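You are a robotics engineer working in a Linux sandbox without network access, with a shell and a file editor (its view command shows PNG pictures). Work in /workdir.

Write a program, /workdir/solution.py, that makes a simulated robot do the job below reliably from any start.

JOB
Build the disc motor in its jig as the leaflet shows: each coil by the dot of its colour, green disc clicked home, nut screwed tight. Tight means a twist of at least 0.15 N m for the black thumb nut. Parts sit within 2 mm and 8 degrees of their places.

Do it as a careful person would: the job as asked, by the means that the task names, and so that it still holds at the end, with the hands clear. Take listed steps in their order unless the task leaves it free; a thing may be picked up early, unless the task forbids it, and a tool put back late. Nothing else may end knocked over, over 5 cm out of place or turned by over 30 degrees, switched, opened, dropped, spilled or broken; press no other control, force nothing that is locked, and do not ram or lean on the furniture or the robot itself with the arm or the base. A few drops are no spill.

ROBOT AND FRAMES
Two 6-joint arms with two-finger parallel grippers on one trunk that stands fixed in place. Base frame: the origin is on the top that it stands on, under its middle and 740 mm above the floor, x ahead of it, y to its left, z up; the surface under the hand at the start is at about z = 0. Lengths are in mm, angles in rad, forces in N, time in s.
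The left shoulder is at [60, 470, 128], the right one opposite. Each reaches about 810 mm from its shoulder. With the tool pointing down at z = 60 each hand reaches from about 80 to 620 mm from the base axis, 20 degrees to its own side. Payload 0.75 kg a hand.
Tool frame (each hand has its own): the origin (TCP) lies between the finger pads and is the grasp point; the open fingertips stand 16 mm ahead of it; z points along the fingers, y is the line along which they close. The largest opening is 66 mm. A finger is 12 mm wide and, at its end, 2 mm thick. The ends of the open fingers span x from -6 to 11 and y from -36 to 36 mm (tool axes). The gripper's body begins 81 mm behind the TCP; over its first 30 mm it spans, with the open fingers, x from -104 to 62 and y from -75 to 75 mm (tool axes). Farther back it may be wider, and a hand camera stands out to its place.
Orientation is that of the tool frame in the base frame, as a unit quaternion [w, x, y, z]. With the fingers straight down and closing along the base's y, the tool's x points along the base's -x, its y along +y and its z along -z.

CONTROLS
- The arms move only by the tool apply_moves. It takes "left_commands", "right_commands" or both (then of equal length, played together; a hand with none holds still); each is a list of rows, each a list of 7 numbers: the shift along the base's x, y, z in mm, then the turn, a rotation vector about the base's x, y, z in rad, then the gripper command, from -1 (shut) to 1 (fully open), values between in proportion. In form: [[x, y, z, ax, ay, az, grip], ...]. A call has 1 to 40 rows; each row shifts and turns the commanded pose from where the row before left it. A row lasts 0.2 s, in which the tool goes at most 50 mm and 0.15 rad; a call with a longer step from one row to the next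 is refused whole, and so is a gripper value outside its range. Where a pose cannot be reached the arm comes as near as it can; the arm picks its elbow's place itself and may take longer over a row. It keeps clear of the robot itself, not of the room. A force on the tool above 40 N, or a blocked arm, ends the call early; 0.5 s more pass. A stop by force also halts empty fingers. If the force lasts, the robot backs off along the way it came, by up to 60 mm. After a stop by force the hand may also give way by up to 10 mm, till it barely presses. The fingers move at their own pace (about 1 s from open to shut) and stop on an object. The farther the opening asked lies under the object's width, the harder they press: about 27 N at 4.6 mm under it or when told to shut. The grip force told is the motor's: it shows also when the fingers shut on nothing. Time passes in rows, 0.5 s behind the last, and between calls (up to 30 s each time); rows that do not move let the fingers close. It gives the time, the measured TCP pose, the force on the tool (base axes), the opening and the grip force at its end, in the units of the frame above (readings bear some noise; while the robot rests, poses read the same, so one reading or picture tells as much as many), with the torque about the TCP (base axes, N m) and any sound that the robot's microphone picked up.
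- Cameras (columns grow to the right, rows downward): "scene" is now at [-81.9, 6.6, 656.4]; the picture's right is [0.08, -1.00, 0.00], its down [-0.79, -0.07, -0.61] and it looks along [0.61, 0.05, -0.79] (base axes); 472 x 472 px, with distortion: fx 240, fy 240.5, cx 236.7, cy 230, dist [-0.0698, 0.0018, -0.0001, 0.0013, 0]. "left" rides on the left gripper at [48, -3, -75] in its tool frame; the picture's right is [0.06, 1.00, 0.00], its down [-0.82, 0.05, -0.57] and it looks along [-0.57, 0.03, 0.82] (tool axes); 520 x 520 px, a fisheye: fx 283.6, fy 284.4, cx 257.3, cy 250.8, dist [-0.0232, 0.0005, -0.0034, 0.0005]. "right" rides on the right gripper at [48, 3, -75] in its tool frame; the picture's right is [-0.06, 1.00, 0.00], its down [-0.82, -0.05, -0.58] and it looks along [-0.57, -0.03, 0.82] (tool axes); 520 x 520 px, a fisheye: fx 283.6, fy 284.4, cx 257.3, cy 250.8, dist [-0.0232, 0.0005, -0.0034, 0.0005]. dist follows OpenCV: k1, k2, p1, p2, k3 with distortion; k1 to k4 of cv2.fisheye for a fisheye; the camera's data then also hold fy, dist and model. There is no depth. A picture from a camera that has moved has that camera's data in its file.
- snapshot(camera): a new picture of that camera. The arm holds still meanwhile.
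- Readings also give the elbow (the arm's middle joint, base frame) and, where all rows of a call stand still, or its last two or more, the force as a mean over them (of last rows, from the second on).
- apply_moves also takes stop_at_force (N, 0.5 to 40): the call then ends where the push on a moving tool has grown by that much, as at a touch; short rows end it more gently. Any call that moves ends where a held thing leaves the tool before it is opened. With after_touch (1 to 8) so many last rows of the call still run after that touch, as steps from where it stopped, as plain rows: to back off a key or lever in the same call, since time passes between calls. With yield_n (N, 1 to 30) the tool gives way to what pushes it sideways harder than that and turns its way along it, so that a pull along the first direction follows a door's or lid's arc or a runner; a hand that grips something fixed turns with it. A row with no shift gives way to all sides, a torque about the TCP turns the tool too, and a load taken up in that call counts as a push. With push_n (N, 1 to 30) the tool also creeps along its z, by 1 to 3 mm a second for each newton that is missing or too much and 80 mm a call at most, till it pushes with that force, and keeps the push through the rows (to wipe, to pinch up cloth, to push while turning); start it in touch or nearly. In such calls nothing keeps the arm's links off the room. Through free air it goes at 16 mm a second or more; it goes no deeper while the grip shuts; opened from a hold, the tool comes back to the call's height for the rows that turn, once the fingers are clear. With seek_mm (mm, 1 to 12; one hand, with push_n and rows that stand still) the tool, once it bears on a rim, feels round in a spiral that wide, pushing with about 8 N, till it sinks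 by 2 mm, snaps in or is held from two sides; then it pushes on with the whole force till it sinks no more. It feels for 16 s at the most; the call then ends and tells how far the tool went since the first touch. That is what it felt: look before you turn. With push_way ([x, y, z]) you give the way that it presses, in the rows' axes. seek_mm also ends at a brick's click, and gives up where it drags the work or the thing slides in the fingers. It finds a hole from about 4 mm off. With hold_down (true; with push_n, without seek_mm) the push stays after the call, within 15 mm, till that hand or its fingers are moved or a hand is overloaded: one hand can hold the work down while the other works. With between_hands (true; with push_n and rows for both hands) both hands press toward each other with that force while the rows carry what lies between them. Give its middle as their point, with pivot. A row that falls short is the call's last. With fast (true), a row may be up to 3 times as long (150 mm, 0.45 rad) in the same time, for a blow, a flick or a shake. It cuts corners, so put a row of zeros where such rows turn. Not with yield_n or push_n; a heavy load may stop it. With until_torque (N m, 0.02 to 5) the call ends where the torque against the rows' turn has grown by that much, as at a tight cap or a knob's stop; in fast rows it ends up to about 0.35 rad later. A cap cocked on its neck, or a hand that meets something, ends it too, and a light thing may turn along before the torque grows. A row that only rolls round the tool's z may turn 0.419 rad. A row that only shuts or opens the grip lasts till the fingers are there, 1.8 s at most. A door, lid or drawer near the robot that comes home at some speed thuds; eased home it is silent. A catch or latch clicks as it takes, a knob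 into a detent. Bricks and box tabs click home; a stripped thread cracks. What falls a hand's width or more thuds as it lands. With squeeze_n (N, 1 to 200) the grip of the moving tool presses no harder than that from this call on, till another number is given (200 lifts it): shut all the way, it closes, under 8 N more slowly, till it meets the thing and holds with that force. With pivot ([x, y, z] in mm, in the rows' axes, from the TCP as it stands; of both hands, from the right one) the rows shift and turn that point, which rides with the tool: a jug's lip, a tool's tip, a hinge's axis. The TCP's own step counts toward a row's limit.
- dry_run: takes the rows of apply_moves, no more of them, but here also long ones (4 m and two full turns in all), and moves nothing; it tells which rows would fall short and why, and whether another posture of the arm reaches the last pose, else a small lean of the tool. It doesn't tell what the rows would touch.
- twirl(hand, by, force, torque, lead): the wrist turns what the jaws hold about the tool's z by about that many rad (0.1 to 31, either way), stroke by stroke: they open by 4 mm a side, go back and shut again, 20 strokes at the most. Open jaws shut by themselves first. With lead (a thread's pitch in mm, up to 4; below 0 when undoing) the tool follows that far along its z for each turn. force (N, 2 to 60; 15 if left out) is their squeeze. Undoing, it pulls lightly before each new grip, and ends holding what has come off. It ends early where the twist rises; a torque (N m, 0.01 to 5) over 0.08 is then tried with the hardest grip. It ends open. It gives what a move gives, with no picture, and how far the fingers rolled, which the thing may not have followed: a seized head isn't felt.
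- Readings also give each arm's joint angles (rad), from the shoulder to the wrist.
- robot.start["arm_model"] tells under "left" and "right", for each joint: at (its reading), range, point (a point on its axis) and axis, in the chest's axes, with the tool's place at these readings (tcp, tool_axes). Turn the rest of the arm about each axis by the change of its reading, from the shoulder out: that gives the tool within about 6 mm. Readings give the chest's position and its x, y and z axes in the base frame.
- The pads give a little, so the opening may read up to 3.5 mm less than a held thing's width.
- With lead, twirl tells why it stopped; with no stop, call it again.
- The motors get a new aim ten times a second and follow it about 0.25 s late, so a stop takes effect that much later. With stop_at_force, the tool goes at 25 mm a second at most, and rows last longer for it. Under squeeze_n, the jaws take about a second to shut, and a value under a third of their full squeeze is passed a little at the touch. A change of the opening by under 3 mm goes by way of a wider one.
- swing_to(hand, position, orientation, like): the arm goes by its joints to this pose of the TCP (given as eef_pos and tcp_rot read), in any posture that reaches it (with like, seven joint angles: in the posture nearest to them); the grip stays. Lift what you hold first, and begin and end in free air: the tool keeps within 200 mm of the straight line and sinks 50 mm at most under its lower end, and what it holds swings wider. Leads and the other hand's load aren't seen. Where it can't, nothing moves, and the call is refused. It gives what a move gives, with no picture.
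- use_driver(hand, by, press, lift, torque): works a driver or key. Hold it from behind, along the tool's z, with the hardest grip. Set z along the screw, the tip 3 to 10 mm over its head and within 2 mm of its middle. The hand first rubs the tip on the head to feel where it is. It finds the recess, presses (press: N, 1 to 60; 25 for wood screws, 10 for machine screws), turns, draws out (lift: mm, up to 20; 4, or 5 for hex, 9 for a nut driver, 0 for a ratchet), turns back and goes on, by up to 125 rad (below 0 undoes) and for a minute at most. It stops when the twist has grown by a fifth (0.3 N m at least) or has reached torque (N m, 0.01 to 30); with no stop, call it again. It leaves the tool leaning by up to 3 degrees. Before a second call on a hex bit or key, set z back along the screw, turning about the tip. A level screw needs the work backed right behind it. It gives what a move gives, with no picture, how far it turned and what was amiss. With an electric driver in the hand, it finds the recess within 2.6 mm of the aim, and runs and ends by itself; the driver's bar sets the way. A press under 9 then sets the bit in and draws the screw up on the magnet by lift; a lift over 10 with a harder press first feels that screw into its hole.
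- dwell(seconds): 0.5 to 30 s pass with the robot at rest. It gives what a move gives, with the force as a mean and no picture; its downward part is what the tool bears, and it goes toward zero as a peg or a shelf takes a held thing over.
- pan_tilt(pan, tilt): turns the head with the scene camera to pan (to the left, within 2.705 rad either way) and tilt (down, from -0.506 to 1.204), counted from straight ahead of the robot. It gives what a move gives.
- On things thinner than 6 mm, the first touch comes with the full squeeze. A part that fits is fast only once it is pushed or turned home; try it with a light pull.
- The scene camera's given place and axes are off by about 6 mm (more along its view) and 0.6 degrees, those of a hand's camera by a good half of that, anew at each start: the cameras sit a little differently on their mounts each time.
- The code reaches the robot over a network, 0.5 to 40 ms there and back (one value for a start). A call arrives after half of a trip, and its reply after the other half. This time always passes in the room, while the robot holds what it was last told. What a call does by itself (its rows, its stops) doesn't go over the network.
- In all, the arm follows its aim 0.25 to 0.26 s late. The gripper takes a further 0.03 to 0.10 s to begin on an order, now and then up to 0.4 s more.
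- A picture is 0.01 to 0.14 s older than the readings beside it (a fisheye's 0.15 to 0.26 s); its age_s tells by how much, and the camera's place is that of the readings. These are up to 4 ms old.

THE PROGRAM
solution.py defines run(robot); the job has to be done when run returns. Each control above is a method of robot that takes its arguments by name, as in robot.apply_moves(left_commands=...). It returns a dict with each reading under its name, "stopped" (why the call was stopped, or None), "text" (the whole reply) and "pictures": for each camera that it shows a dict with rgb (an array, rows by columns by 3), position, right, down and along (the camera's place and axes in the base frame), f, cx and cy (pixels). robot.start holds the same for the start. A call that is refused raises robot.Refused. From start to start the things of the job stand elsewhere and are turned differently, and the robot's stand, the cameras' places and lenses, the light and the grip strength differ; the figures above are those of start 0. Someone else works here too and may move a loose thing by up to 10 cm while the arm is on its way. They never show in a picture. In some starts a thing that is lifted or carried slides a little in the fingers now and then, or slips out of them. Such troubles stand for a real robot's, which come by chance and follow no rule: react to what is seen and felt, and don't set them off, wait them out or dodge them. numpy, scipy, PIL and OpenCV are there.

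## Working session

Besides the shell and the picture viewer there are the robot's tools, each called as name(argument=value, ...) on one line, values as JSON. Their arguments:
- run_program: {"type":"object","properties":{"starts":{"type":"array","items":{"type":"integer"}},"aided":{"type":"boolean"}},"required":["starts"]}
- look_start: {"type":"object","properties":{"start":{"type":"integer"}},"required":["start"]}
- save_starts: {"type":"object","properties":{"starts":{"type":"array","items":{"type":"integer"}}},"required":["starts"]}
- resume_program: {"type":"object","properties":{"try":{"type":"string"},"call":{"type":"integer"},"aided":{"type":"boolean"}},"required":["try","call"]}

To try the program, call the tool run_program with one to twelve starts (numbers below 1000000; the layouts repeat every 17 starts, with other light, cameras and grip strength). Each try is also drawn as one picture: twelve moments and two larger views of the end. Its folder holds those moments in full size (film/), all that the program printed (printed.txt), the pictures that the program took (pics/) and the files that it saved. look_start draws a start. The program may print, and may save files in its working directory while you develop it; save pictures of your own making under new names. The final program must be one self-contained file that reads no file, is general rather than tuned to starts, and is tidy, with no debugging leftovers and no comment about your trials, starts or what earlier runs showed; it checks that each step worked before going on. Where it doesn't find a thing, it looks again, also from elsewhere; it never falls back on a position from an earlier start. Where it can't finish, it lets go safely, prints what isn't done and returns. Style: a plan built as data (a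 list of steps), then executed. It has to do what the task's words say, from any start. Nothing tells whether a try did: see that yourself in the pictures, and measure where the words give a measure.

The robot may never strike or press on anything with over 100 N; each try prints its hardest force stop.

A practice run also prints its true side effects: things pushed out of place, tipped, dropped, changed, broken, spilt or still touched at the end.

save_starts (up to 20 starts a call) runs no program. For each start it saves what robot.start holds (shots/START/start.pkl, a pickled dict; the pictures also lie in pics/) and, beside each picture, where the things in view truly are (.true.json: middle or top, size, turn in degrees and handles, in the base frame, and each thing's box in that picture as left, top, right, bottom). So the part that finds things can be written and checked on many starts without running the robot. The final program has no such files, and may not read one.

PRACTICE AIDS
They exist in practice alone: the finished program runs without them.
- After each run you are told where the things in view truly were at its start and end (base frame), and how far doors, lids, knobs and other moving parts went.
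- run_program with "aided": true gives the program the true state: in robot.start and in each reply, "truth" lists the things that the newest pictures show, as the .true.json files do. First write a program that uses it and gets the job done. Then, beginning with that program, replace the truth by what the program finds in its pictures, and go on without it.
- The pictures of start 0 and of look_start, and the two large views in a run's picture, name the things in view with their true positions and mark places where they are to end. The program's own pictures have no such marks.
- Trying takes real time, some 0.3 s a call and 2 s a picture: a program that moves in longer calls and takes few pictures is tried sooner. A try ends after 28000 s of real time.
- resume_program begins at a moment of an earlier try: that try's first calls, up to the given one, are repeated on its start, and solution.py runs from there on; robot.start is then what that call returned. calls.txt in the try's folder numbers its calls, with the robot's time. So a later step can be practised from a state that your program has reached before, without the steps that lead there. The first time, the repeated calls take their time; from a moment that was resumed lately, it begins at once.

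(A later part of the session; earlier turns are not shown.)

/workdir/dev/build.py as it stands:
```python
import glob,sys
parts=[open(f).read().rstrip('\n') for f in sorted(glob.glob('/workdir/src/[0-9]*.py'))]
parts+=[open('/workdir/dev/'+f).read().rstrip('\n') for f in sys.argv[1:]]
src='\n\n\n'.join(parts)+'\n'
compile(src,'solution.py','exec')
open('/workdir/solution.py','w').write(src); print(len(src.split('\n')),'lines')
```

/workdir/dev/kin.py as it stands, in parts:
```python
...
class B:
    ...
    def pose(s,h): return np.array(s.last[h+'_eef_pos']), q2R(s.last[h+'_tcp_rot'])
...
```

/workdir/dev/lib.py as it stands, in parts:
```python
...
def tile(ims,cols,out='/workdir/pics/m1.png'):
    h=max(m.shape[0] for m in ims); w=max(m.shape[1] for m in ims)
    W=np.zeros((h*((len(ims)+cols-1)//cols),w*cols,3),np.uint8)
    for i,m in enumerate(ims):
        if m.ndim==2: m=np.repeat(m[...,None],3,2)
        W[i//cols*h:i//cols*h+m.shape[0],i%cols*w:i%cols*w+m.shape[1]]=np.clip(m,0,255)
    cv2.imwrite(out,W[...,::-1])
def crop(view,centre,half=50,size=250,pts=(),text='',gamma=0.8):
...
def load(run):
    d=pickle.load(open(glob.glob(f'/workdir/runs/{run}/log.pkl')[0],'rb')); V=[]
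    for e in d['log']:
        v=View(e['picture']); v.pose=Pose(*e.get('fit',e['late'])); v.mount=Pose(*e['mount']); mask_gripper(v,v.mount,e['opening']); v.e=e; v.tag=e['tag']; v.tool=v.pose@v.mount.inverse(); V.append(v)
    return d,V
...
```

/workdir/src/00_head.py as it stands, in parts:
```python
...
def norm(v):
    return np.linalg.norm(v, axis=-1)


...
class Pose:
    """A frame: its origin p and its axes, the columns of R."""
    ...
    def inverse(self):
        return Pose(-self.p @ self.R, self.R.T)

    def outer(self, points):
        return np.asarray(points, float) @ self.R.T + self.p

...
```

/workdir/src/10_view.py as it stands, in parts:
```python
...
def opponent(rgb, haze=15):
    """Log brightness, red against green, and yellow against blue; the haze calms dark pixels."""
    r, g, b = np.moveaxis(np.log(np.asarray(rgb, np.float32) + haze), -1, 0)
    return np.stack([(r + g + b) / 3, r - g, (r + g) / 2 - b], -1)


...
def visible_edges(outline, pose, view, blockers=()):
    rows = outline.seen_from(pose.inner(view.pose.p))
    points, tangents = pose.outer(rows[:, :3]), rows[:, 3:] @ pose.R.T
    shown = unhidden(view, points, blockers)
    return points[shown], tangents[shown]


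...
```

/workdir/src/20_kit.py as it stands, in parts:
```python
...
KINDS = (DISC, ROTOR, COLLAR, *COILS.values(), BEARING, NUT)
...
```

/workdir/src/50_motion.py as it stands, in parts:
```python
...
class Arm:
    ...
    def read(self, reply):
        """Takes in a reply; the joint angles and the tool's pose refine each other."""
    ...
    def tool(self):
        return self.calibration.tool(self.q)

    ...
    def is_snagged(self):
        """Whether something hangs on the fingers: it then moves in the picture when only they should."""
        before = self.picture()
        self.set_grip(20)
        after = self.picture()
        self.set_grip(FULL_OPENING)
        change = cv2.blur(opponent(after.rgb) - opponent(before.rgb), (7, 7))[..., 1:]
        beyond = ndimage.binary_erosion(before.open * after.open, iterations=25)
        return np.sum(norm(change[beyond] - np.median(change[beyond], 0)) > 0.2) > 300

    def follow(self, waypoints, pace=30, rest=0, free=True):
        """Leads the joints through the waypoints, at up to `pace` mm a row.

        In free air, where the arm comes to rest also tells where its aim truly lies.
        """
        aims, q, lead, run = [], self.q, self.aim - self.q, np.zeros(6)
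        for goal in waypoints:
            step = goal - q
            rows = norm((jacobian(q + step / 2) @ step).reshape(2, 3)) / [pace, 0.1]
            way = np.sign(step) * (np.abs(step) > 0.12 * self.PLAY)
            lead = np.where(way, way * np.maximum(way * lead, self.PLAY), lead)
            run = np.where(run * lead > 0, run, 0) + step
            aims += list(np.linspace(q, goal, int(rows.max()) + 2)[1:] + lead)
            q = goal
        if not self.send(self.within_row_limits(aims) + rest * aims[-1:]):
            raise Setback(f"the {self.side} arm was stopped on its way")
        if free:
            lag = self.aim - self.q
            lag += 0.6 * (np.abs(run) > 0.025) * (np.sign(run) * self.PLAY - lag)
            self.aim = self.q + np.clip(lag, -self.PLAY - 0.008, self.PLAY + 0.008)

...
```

```bash
cd /workdir && cat runs/023_start20/printed.txt; python -c "
import pickle,numpy as np
np.set_printoptions(precision=3,suppress=True,linewidth=200)
d=pickle.load(open('runs/023_start20/log.pkl','rb'))
for m in d['moves']: print(m['call'],m['side'],m['stopped'],len(m['aims']))
m=d['moves'][-2]
print(m['stopped']); print(m['text']); print(m['q0'],m['q']); print(m['aims'])
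print(d['moves'][-3]['text'])
"
```

```text
Stopped at the red coil: the left arm was stopped on its way.
Not done: red coil, yellow coil, blue coil, red coil, yellow coil, blue coil, green disc, bearing, rotor, collar, nut
23 s;  ; seeks 0
2 left None 2
4 left None 2
6 right None 2
8 right None 2
9 left None 15
12 left stopped in row 9 (left hand): the arm was blocked (hand on the other arm); the commanded pose is now the measured one 10
13 left None 19
stopped in row 9 (left hand): the arm was blocked (hand on the other arm); the commanded pose is now the measured one
time: 12.9
left_eef_pos: [356.7, -10.3, 94.8]
left_tcp_rot: [0.028, 0.669, 0.743, -0.02]
left_wrist_force: [4.1, -6.7, 1.2]
left_moment: [-0.08, -0.02, -0.06]
left_opening: 66.1
left_grasp_force: 0.1
left_joint angles: [1.009, 0.773, 0.0, 0.822, 0.024, 1.484, -0.459]
left_elbow: [194.0, 256.8, 301.1]
right_eef_pos: [346.5, -155.8, 218.8]
right_tcp_rot: [-0.013, 0.025, 0.999, -0.046]
right_wrist_force: [-2.1, -3.1, -1.1]
right_moment: [0.0, -0.06, -0.01]
right_opening: 66.1
right_grasp_force: 0.0
right_joint angles: [0.85, 0.291, 0.0, 1.216, -0.04, 1.721, 0.895]
right_elbow: [153.9, -362.9, 397.9]
left joints allow a turn about the tool's z of: [2.618, -3.491]
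chest position: [0.1, -0.2, 128.1]
chest axes: [[1.0, 0.0, 0.0], [0.0, 1.0, 0.0], [0.0, 0.0, 1.0]]
head pan, tilt: [-0.279, 1.096]
stops so far: 1
stopped in row 9 (left hand): the arm was blocked (hand on the other arm); the commanded pose is now the measured one
[-1.073  0.555  1.095  0.009  1.373 -0.033] [-1.009  0.773  0.822 -0.024  1.484  0.459]
[[-1.086  0.574  1.091  0.002  1.374 -0.02 ]
 [-1.087  0.609  1.042 -0.007  1.392  0.065]
 [-1.087  0.645  0.997 -0.016  1.407  0.15 ]
 [-1.088  0.68   0.952 -0.025  1.423  0.236]
 [-1.089  0.716  0.908 -0.034  1.439  0.321]
 [-1.09   0.751  0.863 -0.043  1.455  0.406]
 [-1.091  0.787  0.818 -0.052  1.471  0.491]
 [-1.092  0.822  0.773 -0.061  1.486  0.577]
 [-1.092  0.822  0.773 -0.061  1.486  0.577]
 [-1.092  0.822  0.773 -0.061  1.486  0.577]]
time: 10.2
left_eef_pos: [315.4, 4.1, 129.1]
left_tcp_rot: [0.052, 0.496, 0.866, -0.027]
left_wrist_force: [1.0, 18.8, 6.9]
left_mean force: [1.17, 19.19, 6.39]
left_moment: [-2.8, 0.28, 1.03]
left_opening: 66.1
left_grasp_force: 0.1
left_joint angles: [1.073, 0.555, 0.0, 1.096, -0.009, 1.374, 0.033]
left_elbow: [160.2, 287.2, 350.9]
right_eef_pos: [340.2, -142.0, 220.8]
right_tcp_rot: [-0.009, 0.014, 0.999, -0.028]
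right_wrist_force: [-2.9, -14.0, -6.2]
right_mean force: [-2.33, -14.34, -5.64]
right_moment: [0.23, -0.05, 0.01]
right_opening: 63.3
right_grasp_force: 0.0
right_joint angles: [0.873, 0.291, 0.0, 1.206, -0.021, 1.698, 0.899]
right_elbow: [151.8, -359.9, 398.1]
left joints allow a turn about the tool's z of: [2.967, -2.967]
chest position: [0.1, -0.2, 128.1]
chest axes: [[1.0, 0.0, 0.0], [0.0, 1.0, 0.0], [0.0, 0.0, 1.0]]
head pan, tilt: [-0.279, 1.096]
```

```bash
cd /workdir && cat > dev/s1.py <<'E'
exec(open('/workdir/dev/lib.py').read())
d,V=load(sys.argv[1])
ims=[]
for a,b in (V[0:2],V[2:4]):
    change = cv2.blur(opponent(b.rgb) - opponent(a.rgb), (7, 7))[..., 1:]
    beyond = ndimage.binary_erosion(a.open * b.open, iterations=25)
    m=norm(change - np.median(change[beyond], 0))
    print((m[beyond]>0.2).sum())
    ims+=[a.rgb,b.rgb,m*600*(0.4+0.6*beyond)]
tile([cv2.resize(i.astype(np.float32),(400,400)) for i in ims],3)
E
python dev/s1.py 023_start20; ls runs
```

```text
2
642
002_start0
003_start0
004_start0
005_start0
006_start0
007_start3
007_start7
008_start0
009_start0
010_start8
011_start3
012_start3
013_start3
014_start20
015_start15
015_start37
015_start7
016_start15
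017_start15
018_start8
019_start8
020_start8
021_start8
022_start0
022_start1
022_start11
022_start2
022_start4
022_start8
023_start20
```

View /workdir/pics/m1.png

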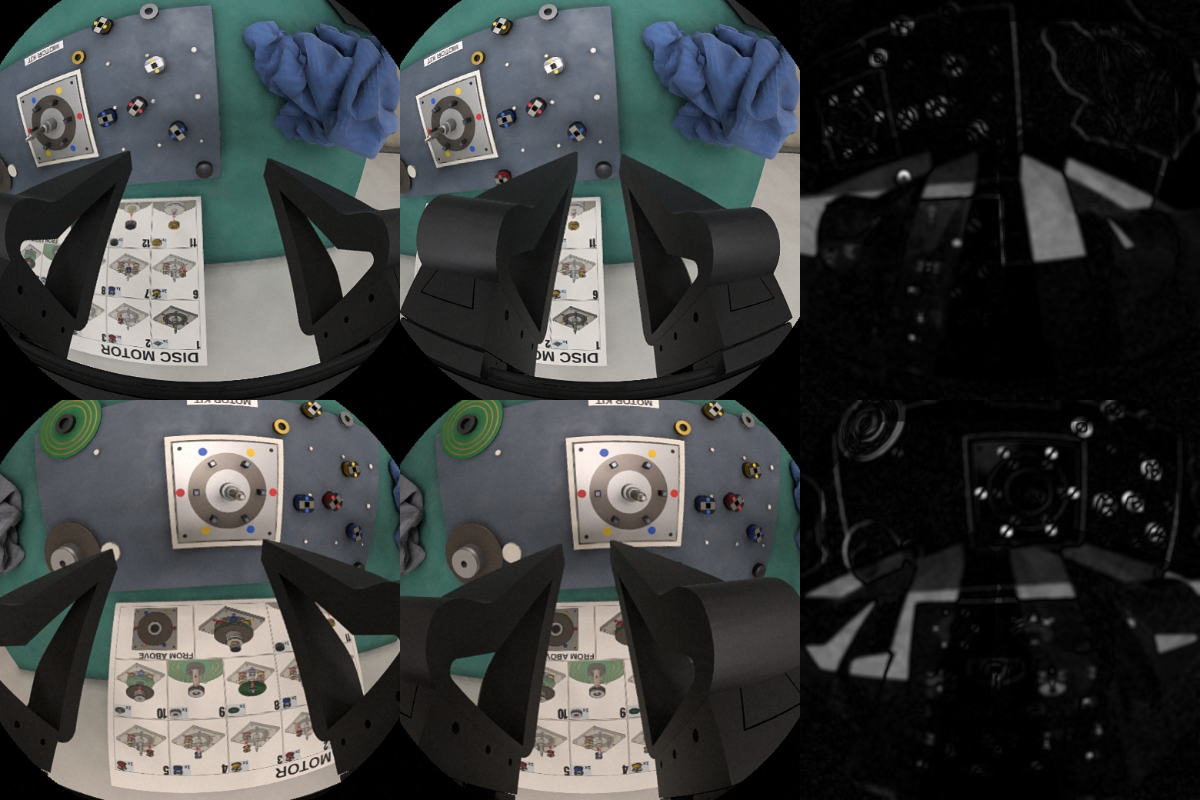

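```bash
cd /workdir && cat > dev/s1.py <<'E'
exec(open('/workdir/dev/lib.py').read())
ims=[]
for run in sys.argv[1:]:
  d,V=load(run)
  for a,b in (V[0:2],V[2:4]):
    A,B=(cv2.blur(opponent(v.rgb)[...,1:],(7,7)) for v in (a,b))
    beyond = ndimage.binary_erosion(a.open * b.open, iterations=25)
    B=B-np.median((B-A)[beyond],0)
    out=[]
    for k in (1,9,15,21):
        K=np.ones((k,k))
        m=norm(B-np.clip(B,cv2.erode(A,K),cv2.dilate(A,K)))
        out.append([(m[beyond]>t).sum() for t in (0.12,0.2)])
    print(run,a.e['side'],a.e['opening'],b.e['opening'],np.array(out).ravel())
    if 'start8' in run: ims+=[a.rgb,b.rgb,m*600*(0.4+0.6*beyond)]
tile([cv2.resize(i.astype(np.float32),(400,400)) for i in ims],3)
E
python dev/s1.py 023_start20 022_start{0,1,2,4,8,11}
```

```text
023_start20 left 66.1 20.3 [363   2   0   0   0   0   0   0]
023_start20 right 66.1 20.3 [2222  642    0    0    0    0    0    0]
022_start0 left 66.1 20.0 [14  0  0  0  0  0  0  0]
022_start0 right 66.1 19.7 [0 0 0 0 0 0 0 0]
022_start1 left 66.0 19.8 [0 0 0 0 0 0 0 0]
022_start1 right 66.0 19.5 [0 0 0 0 0 0 0 0]
022_start2 left 66.0 19.7 [0 0 0 0 0 0 0 0]
022_start2 right 66.0 20.2 [1028  125    0    0    0    0    0    0]
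022_start4 left 66.0 20.0 [34  0  0  0  0  0  0  0]
022_start4 right 66.0 20.0 [0 0 0 0 0 0 0 0]
022_start8 left 65.9 20.1 [349   9   0   0   0   0   0   0]
022_start8 right 65.9 19.4 [3791 2833 2113 1574 1278  971  706  434]
022_start11 left 66.0 20.4 [293   2   0   0   0   0   0   0]
022_start11 right 66.0 20.4 [0 0 0 0 0 0 0 0]
```

View /workdir/pics/m1.png

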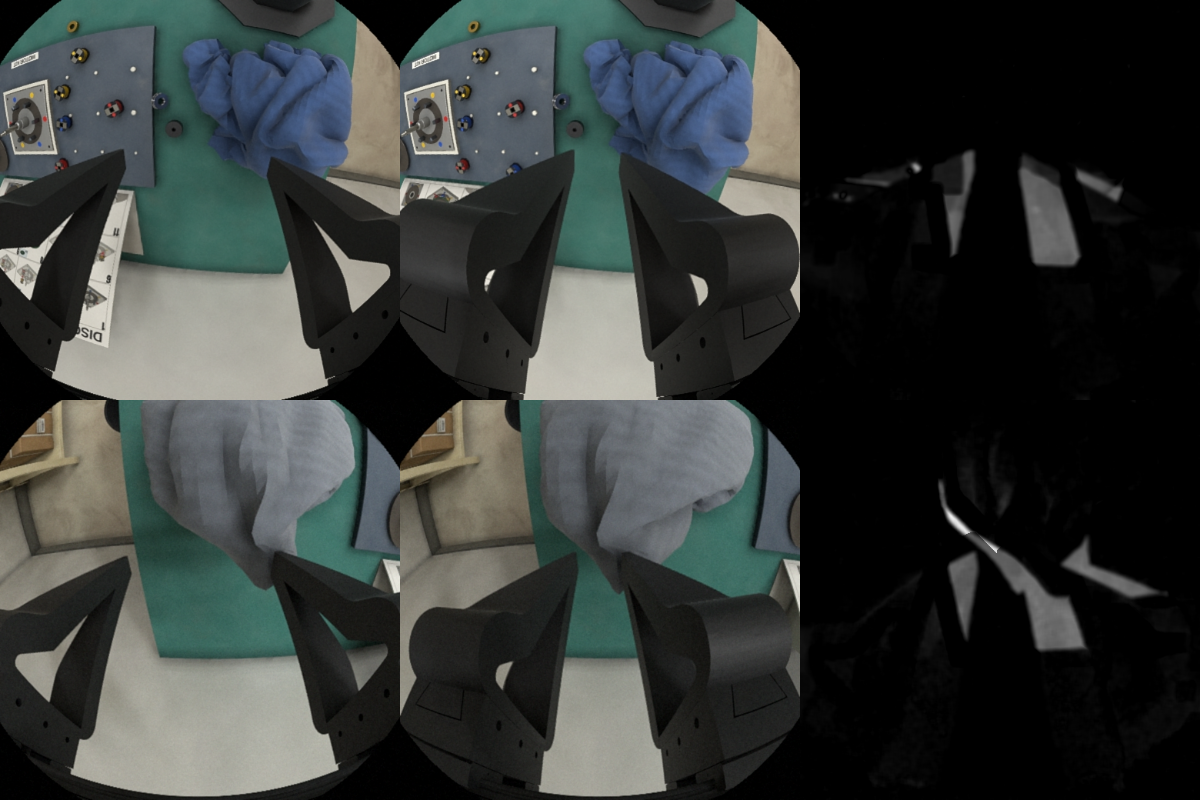

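```bash
cd /workdir && python - <<'E'
p='src/50_motion.py'; s=open(p).read()
old=s[s.index("        change = cv2.blur(opponent(after.rgb)"):s.index("    def follow(")]
new='''        was, now = (cv2.blur(opponent(view.rgb)[..., 1:], (7, 7)) for view in (before, after))
        change = now - np.clip(now, cv2.erode(was, np.ones((11, 11))), cv2.dilate(was, np.ones((11, 11))))
        beyond = ndimage.binary_erosion(before.open * after.open, iterations=25)
        return np.sum(norm(change[beyond]) > 0.15) > 300

'''
open(p,'w').write(s.replace(old,new))
E
python dev/build.py log.py; git add -A src dev >/dev/null 2>&1; git commit -qm "first complete" 2>&1 | tail -1
```

```text
1738 lines
bash: line 121: git: command not found
```

run_program(starts=[20], aided=true)

```text
start 20: the program ran to its end; ended at 1070 s after 520 calls; force stops 0; side effects: none; picture: runs/024_start20/film.png
truly, at the start (base frame, mm): red motor coil middle [423.0, -2.0, 25.0], turned -94.0 degrees; yellow motor coil middle [256.0, 116.0, 25.0], turned -70.0 degrees; blue motor coil middle [321.0, 32.0, 25.0], turned 96.0 degrees; red motor coil middle [312.0, 82.0, 25.0], turned 136.0 degrees; yellow motor coil middle [177.0, 46.0, 25.0], turned 142.0 degrees; blue motor coil middle [357.0, 137.0, 25.0], turned 31.0 degrees; steel thrust bearing middle [171.0, 114.0, 20.0], turned 27.0 degrees; motor rotor middle [378.0, -306.0, 32.0], turned -138.0 degrees; brass collar middle [215.0, -1.0, 20.0], turned -35.0 degrees; green contact disc middle [179.0, -284.0, 22.0], turned 101.0 degrees; black thumb nut middle [427.0, 172.0, 22.0], turned -147.0 degrees; motor stator middle [309.0, -75.0, 58.0], turned -90.0 degrees; motor board middle [309.0, -75.0, 12.0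], turned -90.0 degrees; motor leaflet middle [579.0, -51.0, 133.0], turned -92.0 degrees; blue work shirt middle [276.0, 387.0, 44.0], its own corners (two of the hem, then the upper outer ends) [[183.0, 380.0, 3.0], [286.0, 405.0, 2.0], [195.0, 264.0, 12.0], [208.0, 447.0, 1.0]], the middle of its top edge [384.0, 356.0, 5.0], 12% lying open; grey work shirt middle [288.0, -521.0, 46.0], its own corners (two of the hem, then the upper outer ends) [[383.0, -563.0, 2.0], [354.0, -545.0, 2.0], [385.0, -482.0, 31.0], [383.0, -494.0, 4.0]], the middle of its top edge [230.0, -499.0, 80.0], 12% lying open
truly, at the end (base frame, mm): red motor coil middle [309.0, -36.0, 35.0], turned 90.0 degrees; yellow motor coil middle [274.0, -56.0, 35.0], turned 150.0 degrees; blue motor coil middle [275.0, -96.0, 35.0], turned -150.0 degrees; motor rotor middle [309.0, -76.0, 65.0], turned -105.0 degrees; brass collar middle [309.0, -76.0, 87.0], turned -105.0 degrees; green contact disc middle [309.0, -76.0, 51.0], turned 162.0 degrees; black thumb nut middle [309.0, -76.0, 103.0], turned -73.0 degrees; motor stator middle [309.0, -76.0, 58.0], turned -90.0 degrees; motor board middle [309.0, -75.0, 12.0], turned -90.0 degrees; blue work shirt middle [276.0, 387.0, 44.0], its own corners (two of the hem, then the upper outer ends) [[183.0, 380.0, 3.0], [286.0, 405.0, 2.0], [195.0, 264.0, 12.0], [208.0, 447.0, 1.0]], the middle of its top edge [384.0, 356.0, 5.0], 12% lying open; motor leaflet middle [579.0, -51.0, 133.0], turned -92.0 degrees
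^^^^^^^^^^^^^^^^^^^^^^^^^^^^^^^^^^^^^^^^^^^^^^^^^^^^
  File "solution.py", line 1700, in send
    a0, q0 = self.aim.copy(), self.q.copy(); ok = _send(self, aims, **k); r = self.reply
                                                  ~~~~~^^^^^^^^^^^^^^^^^
  File "solution.py", line 788, in send
    self.read(self.robot.apply_moves(**{self.side + "_commands": rows[first:first + 40]}, **options))
              ~~~~~~~~~~~~~~~~~~~~~~^^^^^^^^^^^^^^^^^^^^^^^^^^^^^^^^^^^^^^^^^^^^^^^^^^^^^^^^^^^^^^^^
  File "solution.py", line 1674, in call
    s.n += 1; s.last = getattr(s._r, name)(**k); return s.last
                       ~~~~~~~~~~~~~~~~~~~^^^^^
           ~~~~~~~~~~~~^^
Refused: 1.003030303030303 is not a number from -1 to 1

2152 s; 69 SETBACK it is no longer where it was seen; 425 SETBACK it does not go down to its seat; 487 SETBACK it does not go down to its seat ; seeks 27
```

```bash
cd /workdir; cat runs/024_start20/notes.txt | cut -c1-170 | sed 's/the call ended//' | head -330
```

```text
  sight l True [-7.3  9.6 -1.6  0.2 -0.2 -7. ]
  sight l True [ 0.8  1.2 -0.1 -0.2 -0.   0. ]
  sight l True [ 0.6  0.2 -0.2  0.2  0.1 -0.1]
  sight r True [-10.9   8.6   2.1   2.4   3.6  -1.4]
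  sight r True [ 0.2 -0.5 -0.8 -0.1  0.1  0. ]
  sight r True [-0.2 -1.3 -0.6 -0.1  0.1 -0. ]
  26 seen green disc [-127.4 -210.    22. ] 0.36 0.76
  28 seen rotor [  72.2 -230.2   32.6] 0.15 0.66
  30 seen collar [-93.   74.   18.6] 0.11 0.76
  32 seen red coil [115.1  75.1  24.5] 0.33 0.71
  35 seen yellow coil [-51.6 191.9  24.9] 0.03 0.8
  35 seen yellow coil [-130.8  121.7   24.7] 0.23 0.79
  35 seen blue coil [ 49.5 212.7  25. ] 0.15 0.76
  35 seen bearing [-136.9  189.5   18.5] 0.18 0.63
  37 seen red coil [  4.8 156.   23.6] 0.09 0.69
  37 seen blue coil [ 13.6 106.2  24.1] 0.19 0.7
  37 seen nut [118.9 246.2  21.8] 0.14 0.65
  41 STEP red coil 150
  41 == red coil right 1.05 slant 24.0 True [  0. -40.  25.]
  44 hover [-2.  -0.7 -0.  -0.4  0.1  0.6] 0.78
  50 at part [ 1.2 -0.2  0.6  0.4 -0.5  0.1]
  53 held [ 1.2 -1.3 -0.8  0.   0.1 -0. ] 0.8 22.8
  55 held [-0.  -0.  -0.1  0.1 -0.3 -0.2] 0.81 22.8
  sight r True [-0.6  0.8 -0.7 -0.  -0.3 -0. ]
  58 settled [-0.4 -0.2 22.   0.1 -0.   0.2]
  58    at [-0.4 -0.2 22.   0.1 -0.   0.2]
  59    at [ 0.1 -1.1 11.4 -0.8  0.3 -0. ]
  60    at [-0.2 -0.5  5.3 -0.2  0.2  0.3]
  61    at [ 0.  -0.5  0.3 -0.   0.4 -0.1]
  63 held [ 0.1  0.  -0.   0.1  0.   0.1] 0.83 22.8
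  63    at [ 0.  -0.5  0.4  0.   0.4 -0.2]
  67 check [ 0.3  0.7  0.8  0.  -0.1 -0.3] 0.81
  67 STEP yellow coil 204
  67 == yellow coil right 0.43 slant 12.0 True [ 34.6 -20.   25. ]
  69 hover [ 4.1  1.6 -0.1  0.  -0.2 -1.5] 0.08
  69 SETBACK it is no longer where it was seen
  69 == yellow coil right 2.1 slant 24.0 True [ 34.6 -20.   25. ]
  71 hover [-2.4 -1.4 -1.7 -0.1  0.1 -0.2] 0.68
  77 at part [-0.7  1.3  0.7  0.3 -0.3  0. ]
  80 held [-1.3 -0.3 -0.8  0.  -0.1 -0.7] 0.69 22.8
  82 held [ 0.6  0.  -0.7 -0.   0.4  0.2] 0.78 22.8
  sight r True [ 0.1 -0.1 -0.   0.2 -0.   0.1]
  84 settled [ 0.2  0.  21.2 -0.   0.2  0.3]
  84    at [ 0.2  0.  21.2 -0.   0.2  0.3]
  85    at [ 0.1  0.1 11.  -0.7  0.5  0. ]
  86    at [ 0.3  0.4  6.8 -0.1  0.1  0.3]
  87    at [ 0.2 -0.2  0.8 -0.   0.2  0.3]
  89 held [ 0.1 -0.  -0.1 -0.   0.3  0.1] 0.77 22.8
  89    at [ 0.1 -0.2  0.9  0.1  0.4  0.2]
  93 check [-0.2 -0.2  0.7 -0.  -0.   0.5] 0.78
  93 STEP blue coil 263
  93 == blue coil right 1.77 slant 12.0 True [34.6 20.  25. ]
  95 hover [-2.3  0.5 -0.1 -0.2 -0.1  0.2] 0.76
  102 at part [ 1.6 -0.6  0.3 -0.1 -0.1  0. ]
  105 held [-0.   1.6 -0.2  0.1  0.1  0.3] 0.75 22.8
  107 held [ 3.5  0.1  0.7  0.   0.3 -0.4] 0.47 22.0
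  sight r True [-0.3 -0.4 -0.5 -0.3  0.4 -0.1]
  114 settled [ 0.3 -0.4 25.9  0.5  0.2 -0.2]
  114    at [ 0.3 -0.4 25.9  0.5  0.2 -0.2]
  115    at [-3.9  3.8 25.3  0.7  0.1  0. ]
  116 SEEK right joints allow a turn about the tool's z of: [2.618, -3.491] | the right tool went since the first touch: [-1.9, -2.8, 0.4]
  116    at [-5.9  1.2 25.8 -0.2  0.1 -0.4]
  117 SEEK right joints allow a turn about the tool's z of: [2.618, -3.491] | the right tool went since the first touch: [-1.8, -1.2, 0.1]
  117    at [-7.7  0.2 25.7  0.6 -0.4 -0.5]
  120 held [-0.5  0.2  1.7  0.   0.2  2.1] 0.37 22.0
  sight r True [ 0.9  0.7 -0.2 -0.6  0.3 -0. ]
  129 settled [ 0.1 -0.1 22.  -0.1 -0.4  0.5]
  129    at [ 0.1 -0.1 22.  -0.1 -0.4  0.5]
  130    at [ 0.6 -0.2 15.3 -0.4 -0.3  0.7]
  131    at [ 0.4 -0.6 12.1  0.4 -0.1  0.1]
  132    at [ 0.4 -0.5 11.3  0.4 -0.1 -0.2]
  133 SEEK right joints allow a turn about the tool's z of: [2.618, -3.316] | the right tool went since the first touch: [-0.7, -0.1, -5.6] | stopped in row 2 (right hand
  133    at [-0.2 -0.5  5.3  0.2 -0.3  0.2]
  134    at [-0.3 -0.6  5.2  0.1 -0.2  0.2]
  135 SEEK right joints allow a turn about the tool's z of: [2.618, -3.316] | the right tool went since the first touch: [0.2, 0.7, -1.9]
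  135    at [-0.2  0.   3.2 -0.4 -0.1  0.3]
  138 held [-1.3 -0.4  2.7 -0.1  0.3 -0.8] 0.77 21.3
  sight r True [-0.3 -0.2  0.  -0.1  0.1 -0.2]
  140 settled [-0.3 -0.2 23.5  0.1 -0.2 -0.2]
  140    at [-0.3 -0.2 23.5  0.1 -0.2 -0.2]
  141    at [ 0.3 -0.7 10.8 -0.8 -0.1 -0.3]
  142    at [ 0.8 -0.7  0.1 -1.3 -0.  -0.3]
  144 held [-0.1  0.   0.2 -0.1  0.  -0.1] 0.79 21.3
  144    at [ 0.8 -0.5 -0.2 -1.1 -0.1 -0.2]
  148 check [ 0.8 -0.2  0.   0.1 -0.1 -0.3] 0.82
  148 STEP red coil 537
  148 == red coil left 0.93 slant 12.0 True [ 0. 40. 25.]
  151 hover [-0.8  0.6  0.9 -0.   0.   0.1] 0.75
  155 at part [ 0.2 -0.2  0.2 -0.5  0.5 -0. ]
  158 held [ 0.9  0.1 -0.5  0.   0.2  0. ] 0.83 22.8
  160 held [ 0.3  0.  -0.7 -0.  -0.3  0. ] 0.78 22.8
  sight l True [-0.2 -0.1 -0.1  0.  -0.  -0.1]
  162 settled [ 0.4  0.2 23.5  0.2  0.2 -0.5]
  162    at [ 0.4  0.2 23.5  0.2  0.2 -0.5]
  163    at [ 0.7 -0.2 17.2  0.4  0.7 -0.3]
  164 SEEK left joints allow a turn about the tool's z of: [2.618, -3.316] | the left tool went since the first touch: [-0.6, 0.1, -16.3] | stopped in row 2 (left hand): 
  164    at [ 0.  -0.2  0.8 -0.1  0.7  0.3]
  166 held [-0.1 -0.   0.4  0.   0.3 -0.1] 0.84 22.8
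  166    at [ 0.1 -0.7  0.3  0.1  0.7  0.4]
  170 check [-0.1 -0.4  0.  -0.   0.2  0.1] 0.77
  170 STEP yellow coil 601
  172 seen yellow coil [-94.2 183.8  25. ] 0.18 0.73
  172 == yellow coil left 0.77 slant 12.0 True [-34.6  20.   25. ]
  174 hover [ 0.2 -0.4 -0.  -0.1  0.1  0. ] 0.77
  178 at part [ 1.2  0.8  0.3  0.3 -0.2  0.1]
  181 held [ 0.6  1.4 -0.4 -0.   0.6 -0. ] 0.85 22.8
  183 held [ 0.1 -0.  -0.  -0.   0.1  0.1] 0.76 22.8
  sight l True [ 0.3  0.3 -1.6 -0.4 -0.3 -0.1]
  189 settled [-0.7  0.  22.7 -0.3 -0.   0.2]
  189    at [-0.7  0.  22.7 -0.3 -0.   0.2]
  190    at [ 0.3 -1.4 17.  -0.4 -0.   0.1]
  191 SEEK left joints allow a turn about the tool's z of: [3.84, -2.094] | the left tool went since the first touch: [-0.5, 0.7, -16.6] | stopped in row 2 (left hand): i
  191    at [-0.3 -0.9  0.2 -0.8 -0.3  0.1]
  193 held [ 0.1  0.  -0.1 -0.   0.2 -0. ] 0.86 22.8
  193    at [-0.4 -0.9  0.3 -0.7 -0.2  0.1]
  197 check [-0.2 -0.6  0.2 -0.3 -0.1  0.5] 0.74
  197 STEP blue coil 670
  197 == blue coil left 5.99 slant 34.0 True [-34.6 -20.   25. ]
  199 hover [ 0.5 -1.2 -0.5 -0.4  0.2 -0.2] 0.71
  203 at part [-0.5  0.7 -0.3  0.1  0.  -0.4]
  206 held [-0.6 -0.4 -0.2 -0.   0.   1.5] 0.82 24.8
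  209 held [-0.  -0.   0.1  0.  -0.   0.1] 0.84 24.8
  sight l True [ 1.4 -0.1 -0.5  0.3 -0.2  0.2]
  212 settled [-0.1 -0.4 21.1 -0.6  0.1 -0.2]
  212    at [-0.1 -0.4 21.1 -0.6  0.1 -0.2]
  213    at [-0.1 -1.2 17.  -0.9  0.4 -0.3]
  214 SEEK left joints allow a turn about the tool's z of: [0.349, -5.76] | the left tool went since the first touch: [-0.2, 1.0, -4.0] | stopped in row 2 (left hand): it
  214    at [-0.4 -0.4 12.8 -0.7  0.5 -0.7]
  215    at [-0.4 -0.3 12.9 -0.7  0.1  0. ]
  216 SEEK left joints allow a turn about the tool's z of: [0.349, -5.585] | the left tool went since the first touch: [-0.6, 1.7, -8.8] | stopped in row 2 (left hand): i
  216    at [-0.7  1.   4.4 -2.2 -1.4 -0.2]
  217    at [-0.4 -0.2  4.3 -2.5 -1.6 -0.4]
  220 held [ 1.   0.5  1.1  0.  -0.4  0. ] 0.82 24.8
  sight l True [ 0.6 -0.3 -0.5  0.1 -0.1  0.4]
  224 settled [-0.5  0.3 22.7 -0.  -0.2  0.3]
  224    at [-0.5  0.3 22.7 -0.  -0.2  0.3]
  225    at [-0.5 -0.9 16.1 -0.2 -0.1  0.3]
  226 SEEK left joints allow a turn about the tool's z of: [0.349, -5.585] | the left tool went since the first touch: [-0.2, -0.8, -1.9]
  226    at [-0.2 -2.3  1.1  0.6 -0.6 -0.6]
  228 held [-1.4 -0.  -1.   0.   0.2 -0. ] 0.7 24.8
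  228    at [-1.1 -0.9  1.1  0.4 -0.5 -0.8]
  232 check [-1.5 -0.4  1.2 -0.1 -0.  -0.3] 0.6
  232 STEP green disc 849
  232 == green disc right 0.54 slant 12.0 True [ 0.   0.  44.2]
  236 hover [-2.8  0.3 -1.2  0.1 -0.5  0. ] 0.77
  240 at part [-1.  -1.1 -0.2 -1.   0.4 -0.1]
  243 held [-0.2  0.3  0.  -0.1 -0.2 -0. ] 0.82 29.0
  245 held [-0.1  0.  -0.  -0.2  0.2 -0. ] 0.86 29.0
  sight r False [ 0.  0.  0.  0. -0. -0.]
  249 settled [-0.4 -0.2 61.2  0.2  0.2  0.1]
  249    at [-0.4 -0.2 61.2  0.2  0.2  0.1]
  250    at [ 0.4 -1.3 48.  -1.3  0.6  0.3]
  251    at [-0.5 -0.  35.3 -0.2  0.1 -0. ]
  252    at [-0.2  0.1 19.2 -0.4  0.2 -0.2]
  253    at [-0.7 -0.8  3.4 -0.4  0.3 -0.1]
  254    at [-0.8 -0.8 -0.7 -0.7  0.2 -0.2]
  256 held [ 0.  -0.  -0.1 -0.   0.1 -0. ] 0.85 29.0
  256    at [-0.8 -0.7 -0.6 -0.8  0.2 -0.3]
  257 click 10 True [-0.8 -0.7 43.6]
  261 check [-0.8 -0.8 -0.6 -0.3  0.2 -0. ] 0.79
  261 STEP bearing 911
  261 == bearing right 2.55 slant 24.0 True [ 0.   0.  57.2]
  263 hover [-1.5 -1.   0.9  0.3  0.2  0. ] 0.73
  269 at part [ 2.1  0.6 -0.1  0.5  0.1  0. ]
  272 held [-0.9 -2.2  1.   0.  -0.1 -0. ] 0.65 24.1
  274 held [ 1.2 -0.1  2.3 -0.   0.4  0. ] 0.7 24.1
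  sight r True [ 1.2  1.  -0.7 -0.6  0.5 -0.2]
  275 settled [-0.1  0.1 47.  -0.1  0.1 -0.2]
  275    at [-0.1  0.1 47.  -0.1  0.1 -0.2]
  276    at [-0.7 -1.9 34.3 -1.6  0.6  0.1]
  277    at [-0.2 -0.3 21.  -0.5  0.2  0.1]
  278    at [-0.1 -0.6  6.6 -0.  -0.1  0. ]
  279    at [ 0.4 -0.6  0.8 -0.4 -0.3  0.3]
  281 held [-0.1  0.   0.2  0.  -0.1 -0. ] 0.68 24.1
  281    at [ 0.6 -0.3  0.5 -0.3 -0.5  0.1]
  285 check [-0.  -0.7  0.9  0.1 -0.4 -0. ] 0.64
  285 STEP rotor 957
  285 == rotor right 0.0 slant 0.0 True [ 0.   0.  48.2]
  287 hover [-3.2 -0.9 -0.7 -0.1 -0.   0. ] 0.75
  292 at part [ 1.6 -0.1 -1.7 -0.2 -0.4  0.2]
  295 held [-0.6 -0.8 -1.2 -0.2 -0.5  0. ] 0.82 42.7
  297 held [-0.1 -0.   1.7  0.3 -1.5  0. ] 0.79 42.3
  sight r False [-0. -0. -0. -0.  0.  0.]
  306 settled [ 1.1 -0.  56.9 -0.3  0.4  0.3]
  306    at [ 1.1 -0.  56.9 -0.3  0.4  0.3]
  307    at [ 3.8  0.9 45.3 -1.1  0.4  0.4]
  308    at [ 0.2  0.4 30.8 -0.2  0.1 -0.4]
  309    at [-0.3 -0.3 15.9 -0.2  0.2 -0.3]
  310    at [ 0.3 -0.5  4.3 -0.1 -0.1  0.2]
  311    at [ 0.3 -0.6 -0.2 -0.3 -0.1  0.3]
  313 held [ 0.  -0.1  0.1  0.2 -0.   0. ] 0.85 42.3
  313    at [ 0.3 -0.6 -0.1 -0.4 -0.3  0.3]
  317 check [-0.  -0.5 -0.1 -0.3  0.2  0. ] 0.78
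  317 STEP collar 1007
  317 == collar right 1.17 slant 0.0 True [ 0.   0.  82.2]
  319 hover [-1.1 -0.4 -0.6  0.   0.   0. ] 0.83
  327 at part [ 0.6  1.   0.7  0.3 -0.2  0.1]
  330 held [ 0.8 -1.1 -0.6  0.  -0.5  0. ] 0.76 20.6
  332 held [-0.   0.1 -0.1  0.  -0.1  0. ] 0.87 20.6
  sight r True [ 0.5  0.2 -0.9 -0.1  0.1  0. ]
  334 settled [ 0.1  0.  24.9 -0.  -0.4  0. ]
  334    at [ 0.1  0.  24.9 -0.  -0.4  0. ]
  335    at [ 0.2 -2.3 11.7 -1.6  0.1 -0. ]
  336    at [-0.4  0.   7.   0.2 -0.3 -0.2]
  337    at [-0.1 -0.7 -0.1 -0.4 -0.  -0.2]
  339 held [-0.1 -0.   0.3 -0.  -0.3  0. ] 0.75 20.6
  339    at [ 0.1 -0.6 -0.5 -0.2 -0.2 -0.1]
  343 check [-0.2 -0.6  0.1  0.4 -0.2  0. ] 0.66
  343 STEP nut 1058
  343 == nut left 5.0 slant 0.0 False [-110.   70.   15.]
  346 hover [-1.3  1.4 -0.8  0.3  0.4  0. ] 0.45
  352 at part [ 0.6  1.9 -0.4  0.1 -0.4 -0.3]
  355 held [0.9 1.6 0.2 0.  0.3 0. ] 0.78 26.9
  357 held [ 0.  -0.1 -0.  -0.   0.1  0. ] 0.78 26.9
  361 down [ 0.4 -0.6 -0.1 -0.6  0.6 -0.2]
  364 == nut right 0.0 slant 0.0 True [ 0.   0.  91.2]
  367 hover [ 1.5 -0.9 -0.2 -0.4  0.4  0. ] 0.46
  372 at part [ 2.1 -0.9 -0.9 -0.1 -0.3  0.5]
  375 held [ 0.4 -2.3  0.4 -0.  -0.   0. ] 0.7 26.9
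  377 held [-0.1  0.   0.2 -0.   0.2 -0. ] 0.63 26.9
  sight r True [ 0.3  0.4 -0.7 -0.1  0.  -0.1]
  385 settled [ 0.7 -0.3 15.5  0.6 -1.   0. ]
  385    at [ 0.7 -0.3 15.5  0.6 -1.   0. ]
  386    at [ 2.4 -0.8  9.4  0.1 -1.2  0.3]
  387 SEEK right joints allow a turn about the tool's z of: [2.967, -2.967] | the right tool went since the first touch: [-2.9, -0.1, -3.1]
  387    at [-0.4 -0.8  6.2  0.4 -0.9 -0.4]
  388    at [-0.4 -0.8  6.3  0.5 -0.8  0.7]
  389 SEEK right joints allow a turn about the tool's z of: [3.142, -2.967] | the right tool went since the first touch: [1.2, 1.2, -0.3]
  389    at [ 0.2 -0.   6.  -0.9  0.7  3.7]
  392 held [ 0.5  0.2 -0.6 -0.   0.  -0. ] 0.69 26.9
  sight r True [-0.8  1.2 -0.5 -0.5 -0.2 -0.2]
  398 settled [-0.6  0.6 15.4  0.6 -0.1  0.1]
  398    at [-0.6  0.6 15.4  0.6 -0.1  0.1]
  399    at [ 0.1 -0.6  6.4 -0.7  0.1  0.4]
  400    at [ 0.1 -0.5  6.4 -0.8 -0.1  0.6]
  401 SEEK right joints allow a turn about the tool's z of: [2.967, -2.967] | the right tool went since the first touch: [0.2, -0.1, -0.3]
  401    at [ 0.1 -0.6  6.  -0.5  0.   1.3]
  402 SEEK right joints allow a turn about the tool's z of: [2.967, -2.967] | the right tool went since the first touch: [-0.1, 0.4, -0.5]
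  402    at [ 0.2 -0.8  5.6 -2.4 -0.7  1.5]
  405 held [ 0.3  0.1 -0.6 -0.   0.1 -0. ] 0.68 26.9
  sight r True [-0.8  0.8 -0.5 -0.4 -0.4 -0.1]
  411 settled [-0.3  0.7 13.8  0.9  0.6  0. ]
  411    at [-0.3  0.7 13.8  0.9  0.6  0. ]
  412    at [1.1 0.7 9.3 0.5 0.5 0.3]
  413 SEEK right joints allow a turn about the tool's z of: [2.967, -2.967] | the right tool went since the first touch: [-1.5, -1.9, -3.0] | stopped in row 2 (right hand
  413    at [-0.1 -0.8  6.1  1.  -0.5  0.9]
  414    at [ 0.  -0.9  6.2  0.7 -0.5  1. ]
  415 SEEK right joints allow a turn about the tool's z of: [2.967, -2.967] | the right tool went since the first touch: [0.0, 0.1, -0.2]
  415    at [-0.1 -0.9  6.   0.3 -0.3  0.4]
  418 held [ 0.7  0.  -1.4  0.  -0.5  0. ] 0.62 26.9
  sight r True [-0.8  1.1 -0.3 -0.4 -0.2 -0.1]
  420 settled [ 0.   0.4 12.4 -0.   0.1  0.4]
  420    at [ 0.   0.4 12.4 -0.   0.1  0.4]
  421    at [ 2.1  2.7 10.3  0.  -0.1  0.6]
  422 SEEK right joints allow a turn about the tool's z of: [2.967, -2.967] | the right tool went since the first touch: [-2.8, -3.8, -2.9]
  422    at [-0.4 -1.   7.3 -0.  -0.3  1.7]
  423    at [-0.3 -0.9  7.2 -0.6 -0.2  1. ]
  424 SEEK right joints allow a turn about the tool's z of: [2.967, -2.967] | the right tool went since the first touch: [-1.4, -0.4, -0.4]
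  424    at [-1.4 -1.5  6.7 -1.2 -1.5 -1.5]
  425 SETBACK it does not go down to its seat
  432 seen nut [-120.    79.7   21.5] 0.06 0.62
  434 seen nut [-119.9   80.4   21.3] 0.3 0.56
  436 seen nut [-119.9   79.7   21.6] 0.43 0.61
  436 == nut right 0.0 slant 0.0 True [ 0.   0.  91.2]
  439 hover [ 0.  -1.  -0.3 -0.3  0.1  0. ] 0.46
  444 at part [ 0.3 -0.2 -0.8 -0.2  0.1  0.4]
  447 held [-0.3 -0.2  0.7 -0.1  0.2 -0. ] 0.75 26.9
  449 held [ 0.  -0.  -0.  -0.1  0.2 -0. ] 0.76 26.9
  sight r True [ 2.   0.1 -0.6 -0.1  0.6 -0. ]
  452 settled [ 0.   0.1 14.3  0.  -0.5 -0.1]
  452    at [ 0.   0.1 14.3  0.  -0.5 -0.1]
  453    at [ 1.3  0.3  8.9 -0.4 -0.5 -0.1]
  454 SEEK right joints allow a turn about the tool's z of: [2.967, -2.967] | the right tool went since the first touch: [-1.7, 0.1, -3.2] | stopped in row 2 (right hand)
  454    at [-0.4  0.1  5.9 -1.6  0.1 -0.4]
  455    at [-0.4 -0.   5.9 -1.9  0.1 -0.4]
  456 SEEK right joints allow a turn about the tool's z of: [2.967, -2.967] | the right tool went since the first touch: [-0.6, -0.4, -0.3]
  456    at [-1.  -0.3  5.6 -1.5  0.1 -0.5]
  459 held [-0.1  0.  -0.7 -0.  -0.1  0. ] 0.7 26.6
  sight r True [ 1.5  0.3 -0.2  0.   0.7 -0.1]
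  463 settled [ 0.3  0.3 14.7  0.2 -0.4 -0.2]
  463    at [ 0.3  0.3 14.7  0.2 -0.4 -0.2]
  464    at [ 1.   0.7  9.6  0.  -0.3 -0.4]
  465 SEEK right joints allow a turn about the tool's z of: [2.967, -2.967] | the right tool went since the first touch: [-2.1, -1.9, -3.1] | stopped in row 2 (right hand
  465    at [-1.3 -1.   6.2 -0.  -0.4 -0.4]
  466    at [-1.2 -1.   6.2 -0.1 -0.4 -0.5]
  467 SEEK right joints allow a turn about the tool's z of: [2.967, -2.967] | the right tool went since the first touch: [0.9, 0.9, -0.4]
  467    at [-0.6 -0.4  6.  -0.6  0.4 -0.8]
  470 held [-0.3 -0.2 -0.4 -0.  -0.2  0. ] 0.68 26.2
  sight r True [-0.8  1.1 -0.  -0.5 -0.2 -0.1]
  473 settled [ 0.5  0.4 13.5  0.6 -0.7 -0.2]
  473    at [ 0.5  0.4 13.5  0.6 -0.7 -0.2]
  474    at [ 1.8  0.2  9.6  0.1 -0.8 -0.2]
  475 SEEK right joints allow a turn about the tool's z of: [2.967, -2.967] | the right tool went since the first touch: [-1.6, -1.6, -3.1] | stopped in row 2 (right hand
  475    at [ 0.3 -1.   6.4  1.  -1.4  0.1]
  476    at [ 0.4 -1.   6.4  1.  -1.4  0.1]
  477 SEEK right joints allow a turn about the tool's z of: [2.967, -2.967] | the right tool went since the first touch: [-0.1, 0.5, -0.3]
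  477    at [ 0.1 -0.4  6.   0.5 -1.6 -2.2]
  480 held [-0.5 -0.2  0.3 -0.   0.5 -0. ] 0.62 26.2
  sight r True [ 1.5  0.3 -0.1  0.   0.7 -0. ]
  482 settled [-0.2  0.1 13.6  0.2  0.1  0.1]
  482    at [-0.2  0.1 13.6  0.2  0.1  0.1]
  483    at [ 0.1  0.3  8.4 -0.2  0.3  0.3]
  484 SEEK right joints allow a turn about the tool's z of: [2.967, -2.967] | the right tool went since the first touch: [0.3, 0.3, -2.5] | stopped in row 2 (right hand):
  484    at [ 0.4  0.3  5.5 -1.1  0.5 -0.2]
  485    at [ 0.5  0.3  5.5 -1.3  0.5 -0.1]
  486 SEEK right joints allow a turn about the tool's z of: [2.967, -2.967] | the right tool went since the first touch: [-1.2, -0.7, -0.3]
  486    at [-0.1 -1.   5.2 -2.2 -0.  -4. ]
  487 SETBACK it does not go down to its seat
  489 held [ 0.3  0.5 -0.8  0.1 -0.2  0. ] 0.52 26.2
  492 down [-0.4 -1.4  1.  -0.5  0.2 -0.1]
  495 == nut right 0.01 slant 0.0 True [ 0.   0.  91.2]
  497 hover [-2.2  0.7 -0.7 -0.2  0.1  0. ] 0.47
  503 at part [-0.8  0.8 -0.2  0.  -0.5 -0.2]
  506 held [-0.4  1.2  0.3 -0.   0.3 -0. ] 0.75 26.2
  508 held [ 0.1  0.  -0.1 -0.   0.  -0. ] 0.72 26.2
  sight r True [ 1.8  0.1 -0.6 -0.1  0.7 -0. ]
  512 settled [-0.4  0.1 15.  -0.2 -0.6  0.1]
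  512    at [-0.4  0.1 15.  -0.2 -0.6  0.1]
  513    at [-0.8 -0.3  6.1 -0.9 -0.1 -0.1]
  514    at [-0.6 -0.2  5.9 -1.2 -0.3 -0.1]
  515 SEEK right joints allow a turn about the tool's z of: [2.967, -2.967] | the right tool went since the first touch: [1.1, -0.4, -0.4]
  515    at [ 0.1 -0.5  5.5 -0.8  0.3  1.6]
  516 SEEK right joints allow a turn about the tool's z of: [2.967, -2.967] | the right tool went since the first touch: [-0.2, 0.3, -0.7]
  516    at [ 0.6 -0.5  4.8 -2.1 -1.   1.4]
  518 held [ 0.1 -0.  -1.1 -0.   0.3 -0. ] 0.73 26.2
  518    at [ 0.5 -0.6  5.8 -2.  -1.2  1.4]
  519 twirl fingers rolled: 12.043 | strokes: 5 [ -0.1  -1.2 100.9] [0.1 0.  0.1] 66.1
```

```bash
cd /workdir && cat > dev/v1.py <<'E'
"""v1.py RUN call call ...: crops with the logged hold drawn"""
exec(open('/workdir/dev/lib.py').read())
d,V=load(sys.argv[1]); ims=[]
K={k.name:k for k in KINDS}
for c in sys.argv[2:]:
    v=[v for v in V if v.e['call']==int(c)][0]; v.pose=Pose(*v.e['pose']); v.tool=v.pose@v.mount.inverse()
    if 'hold' not in v.e: ims.append(cv2.resize(v.rgb[::-1,::-1],(400,400))); continue
    k=K[v.e['kind']]; P=v.tool@Pose(*v.e['hold'])
    ims.append(crop(v,P.outer(k.middle),80 if k.small else 170,400,[visible_edges(k.outline,P,v)[0]],c))
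tile(ims,min(len(ims),3))
E
python dev/v1.py 024_start20 105 107 120 138 209 220
```

```text
(no output)
```

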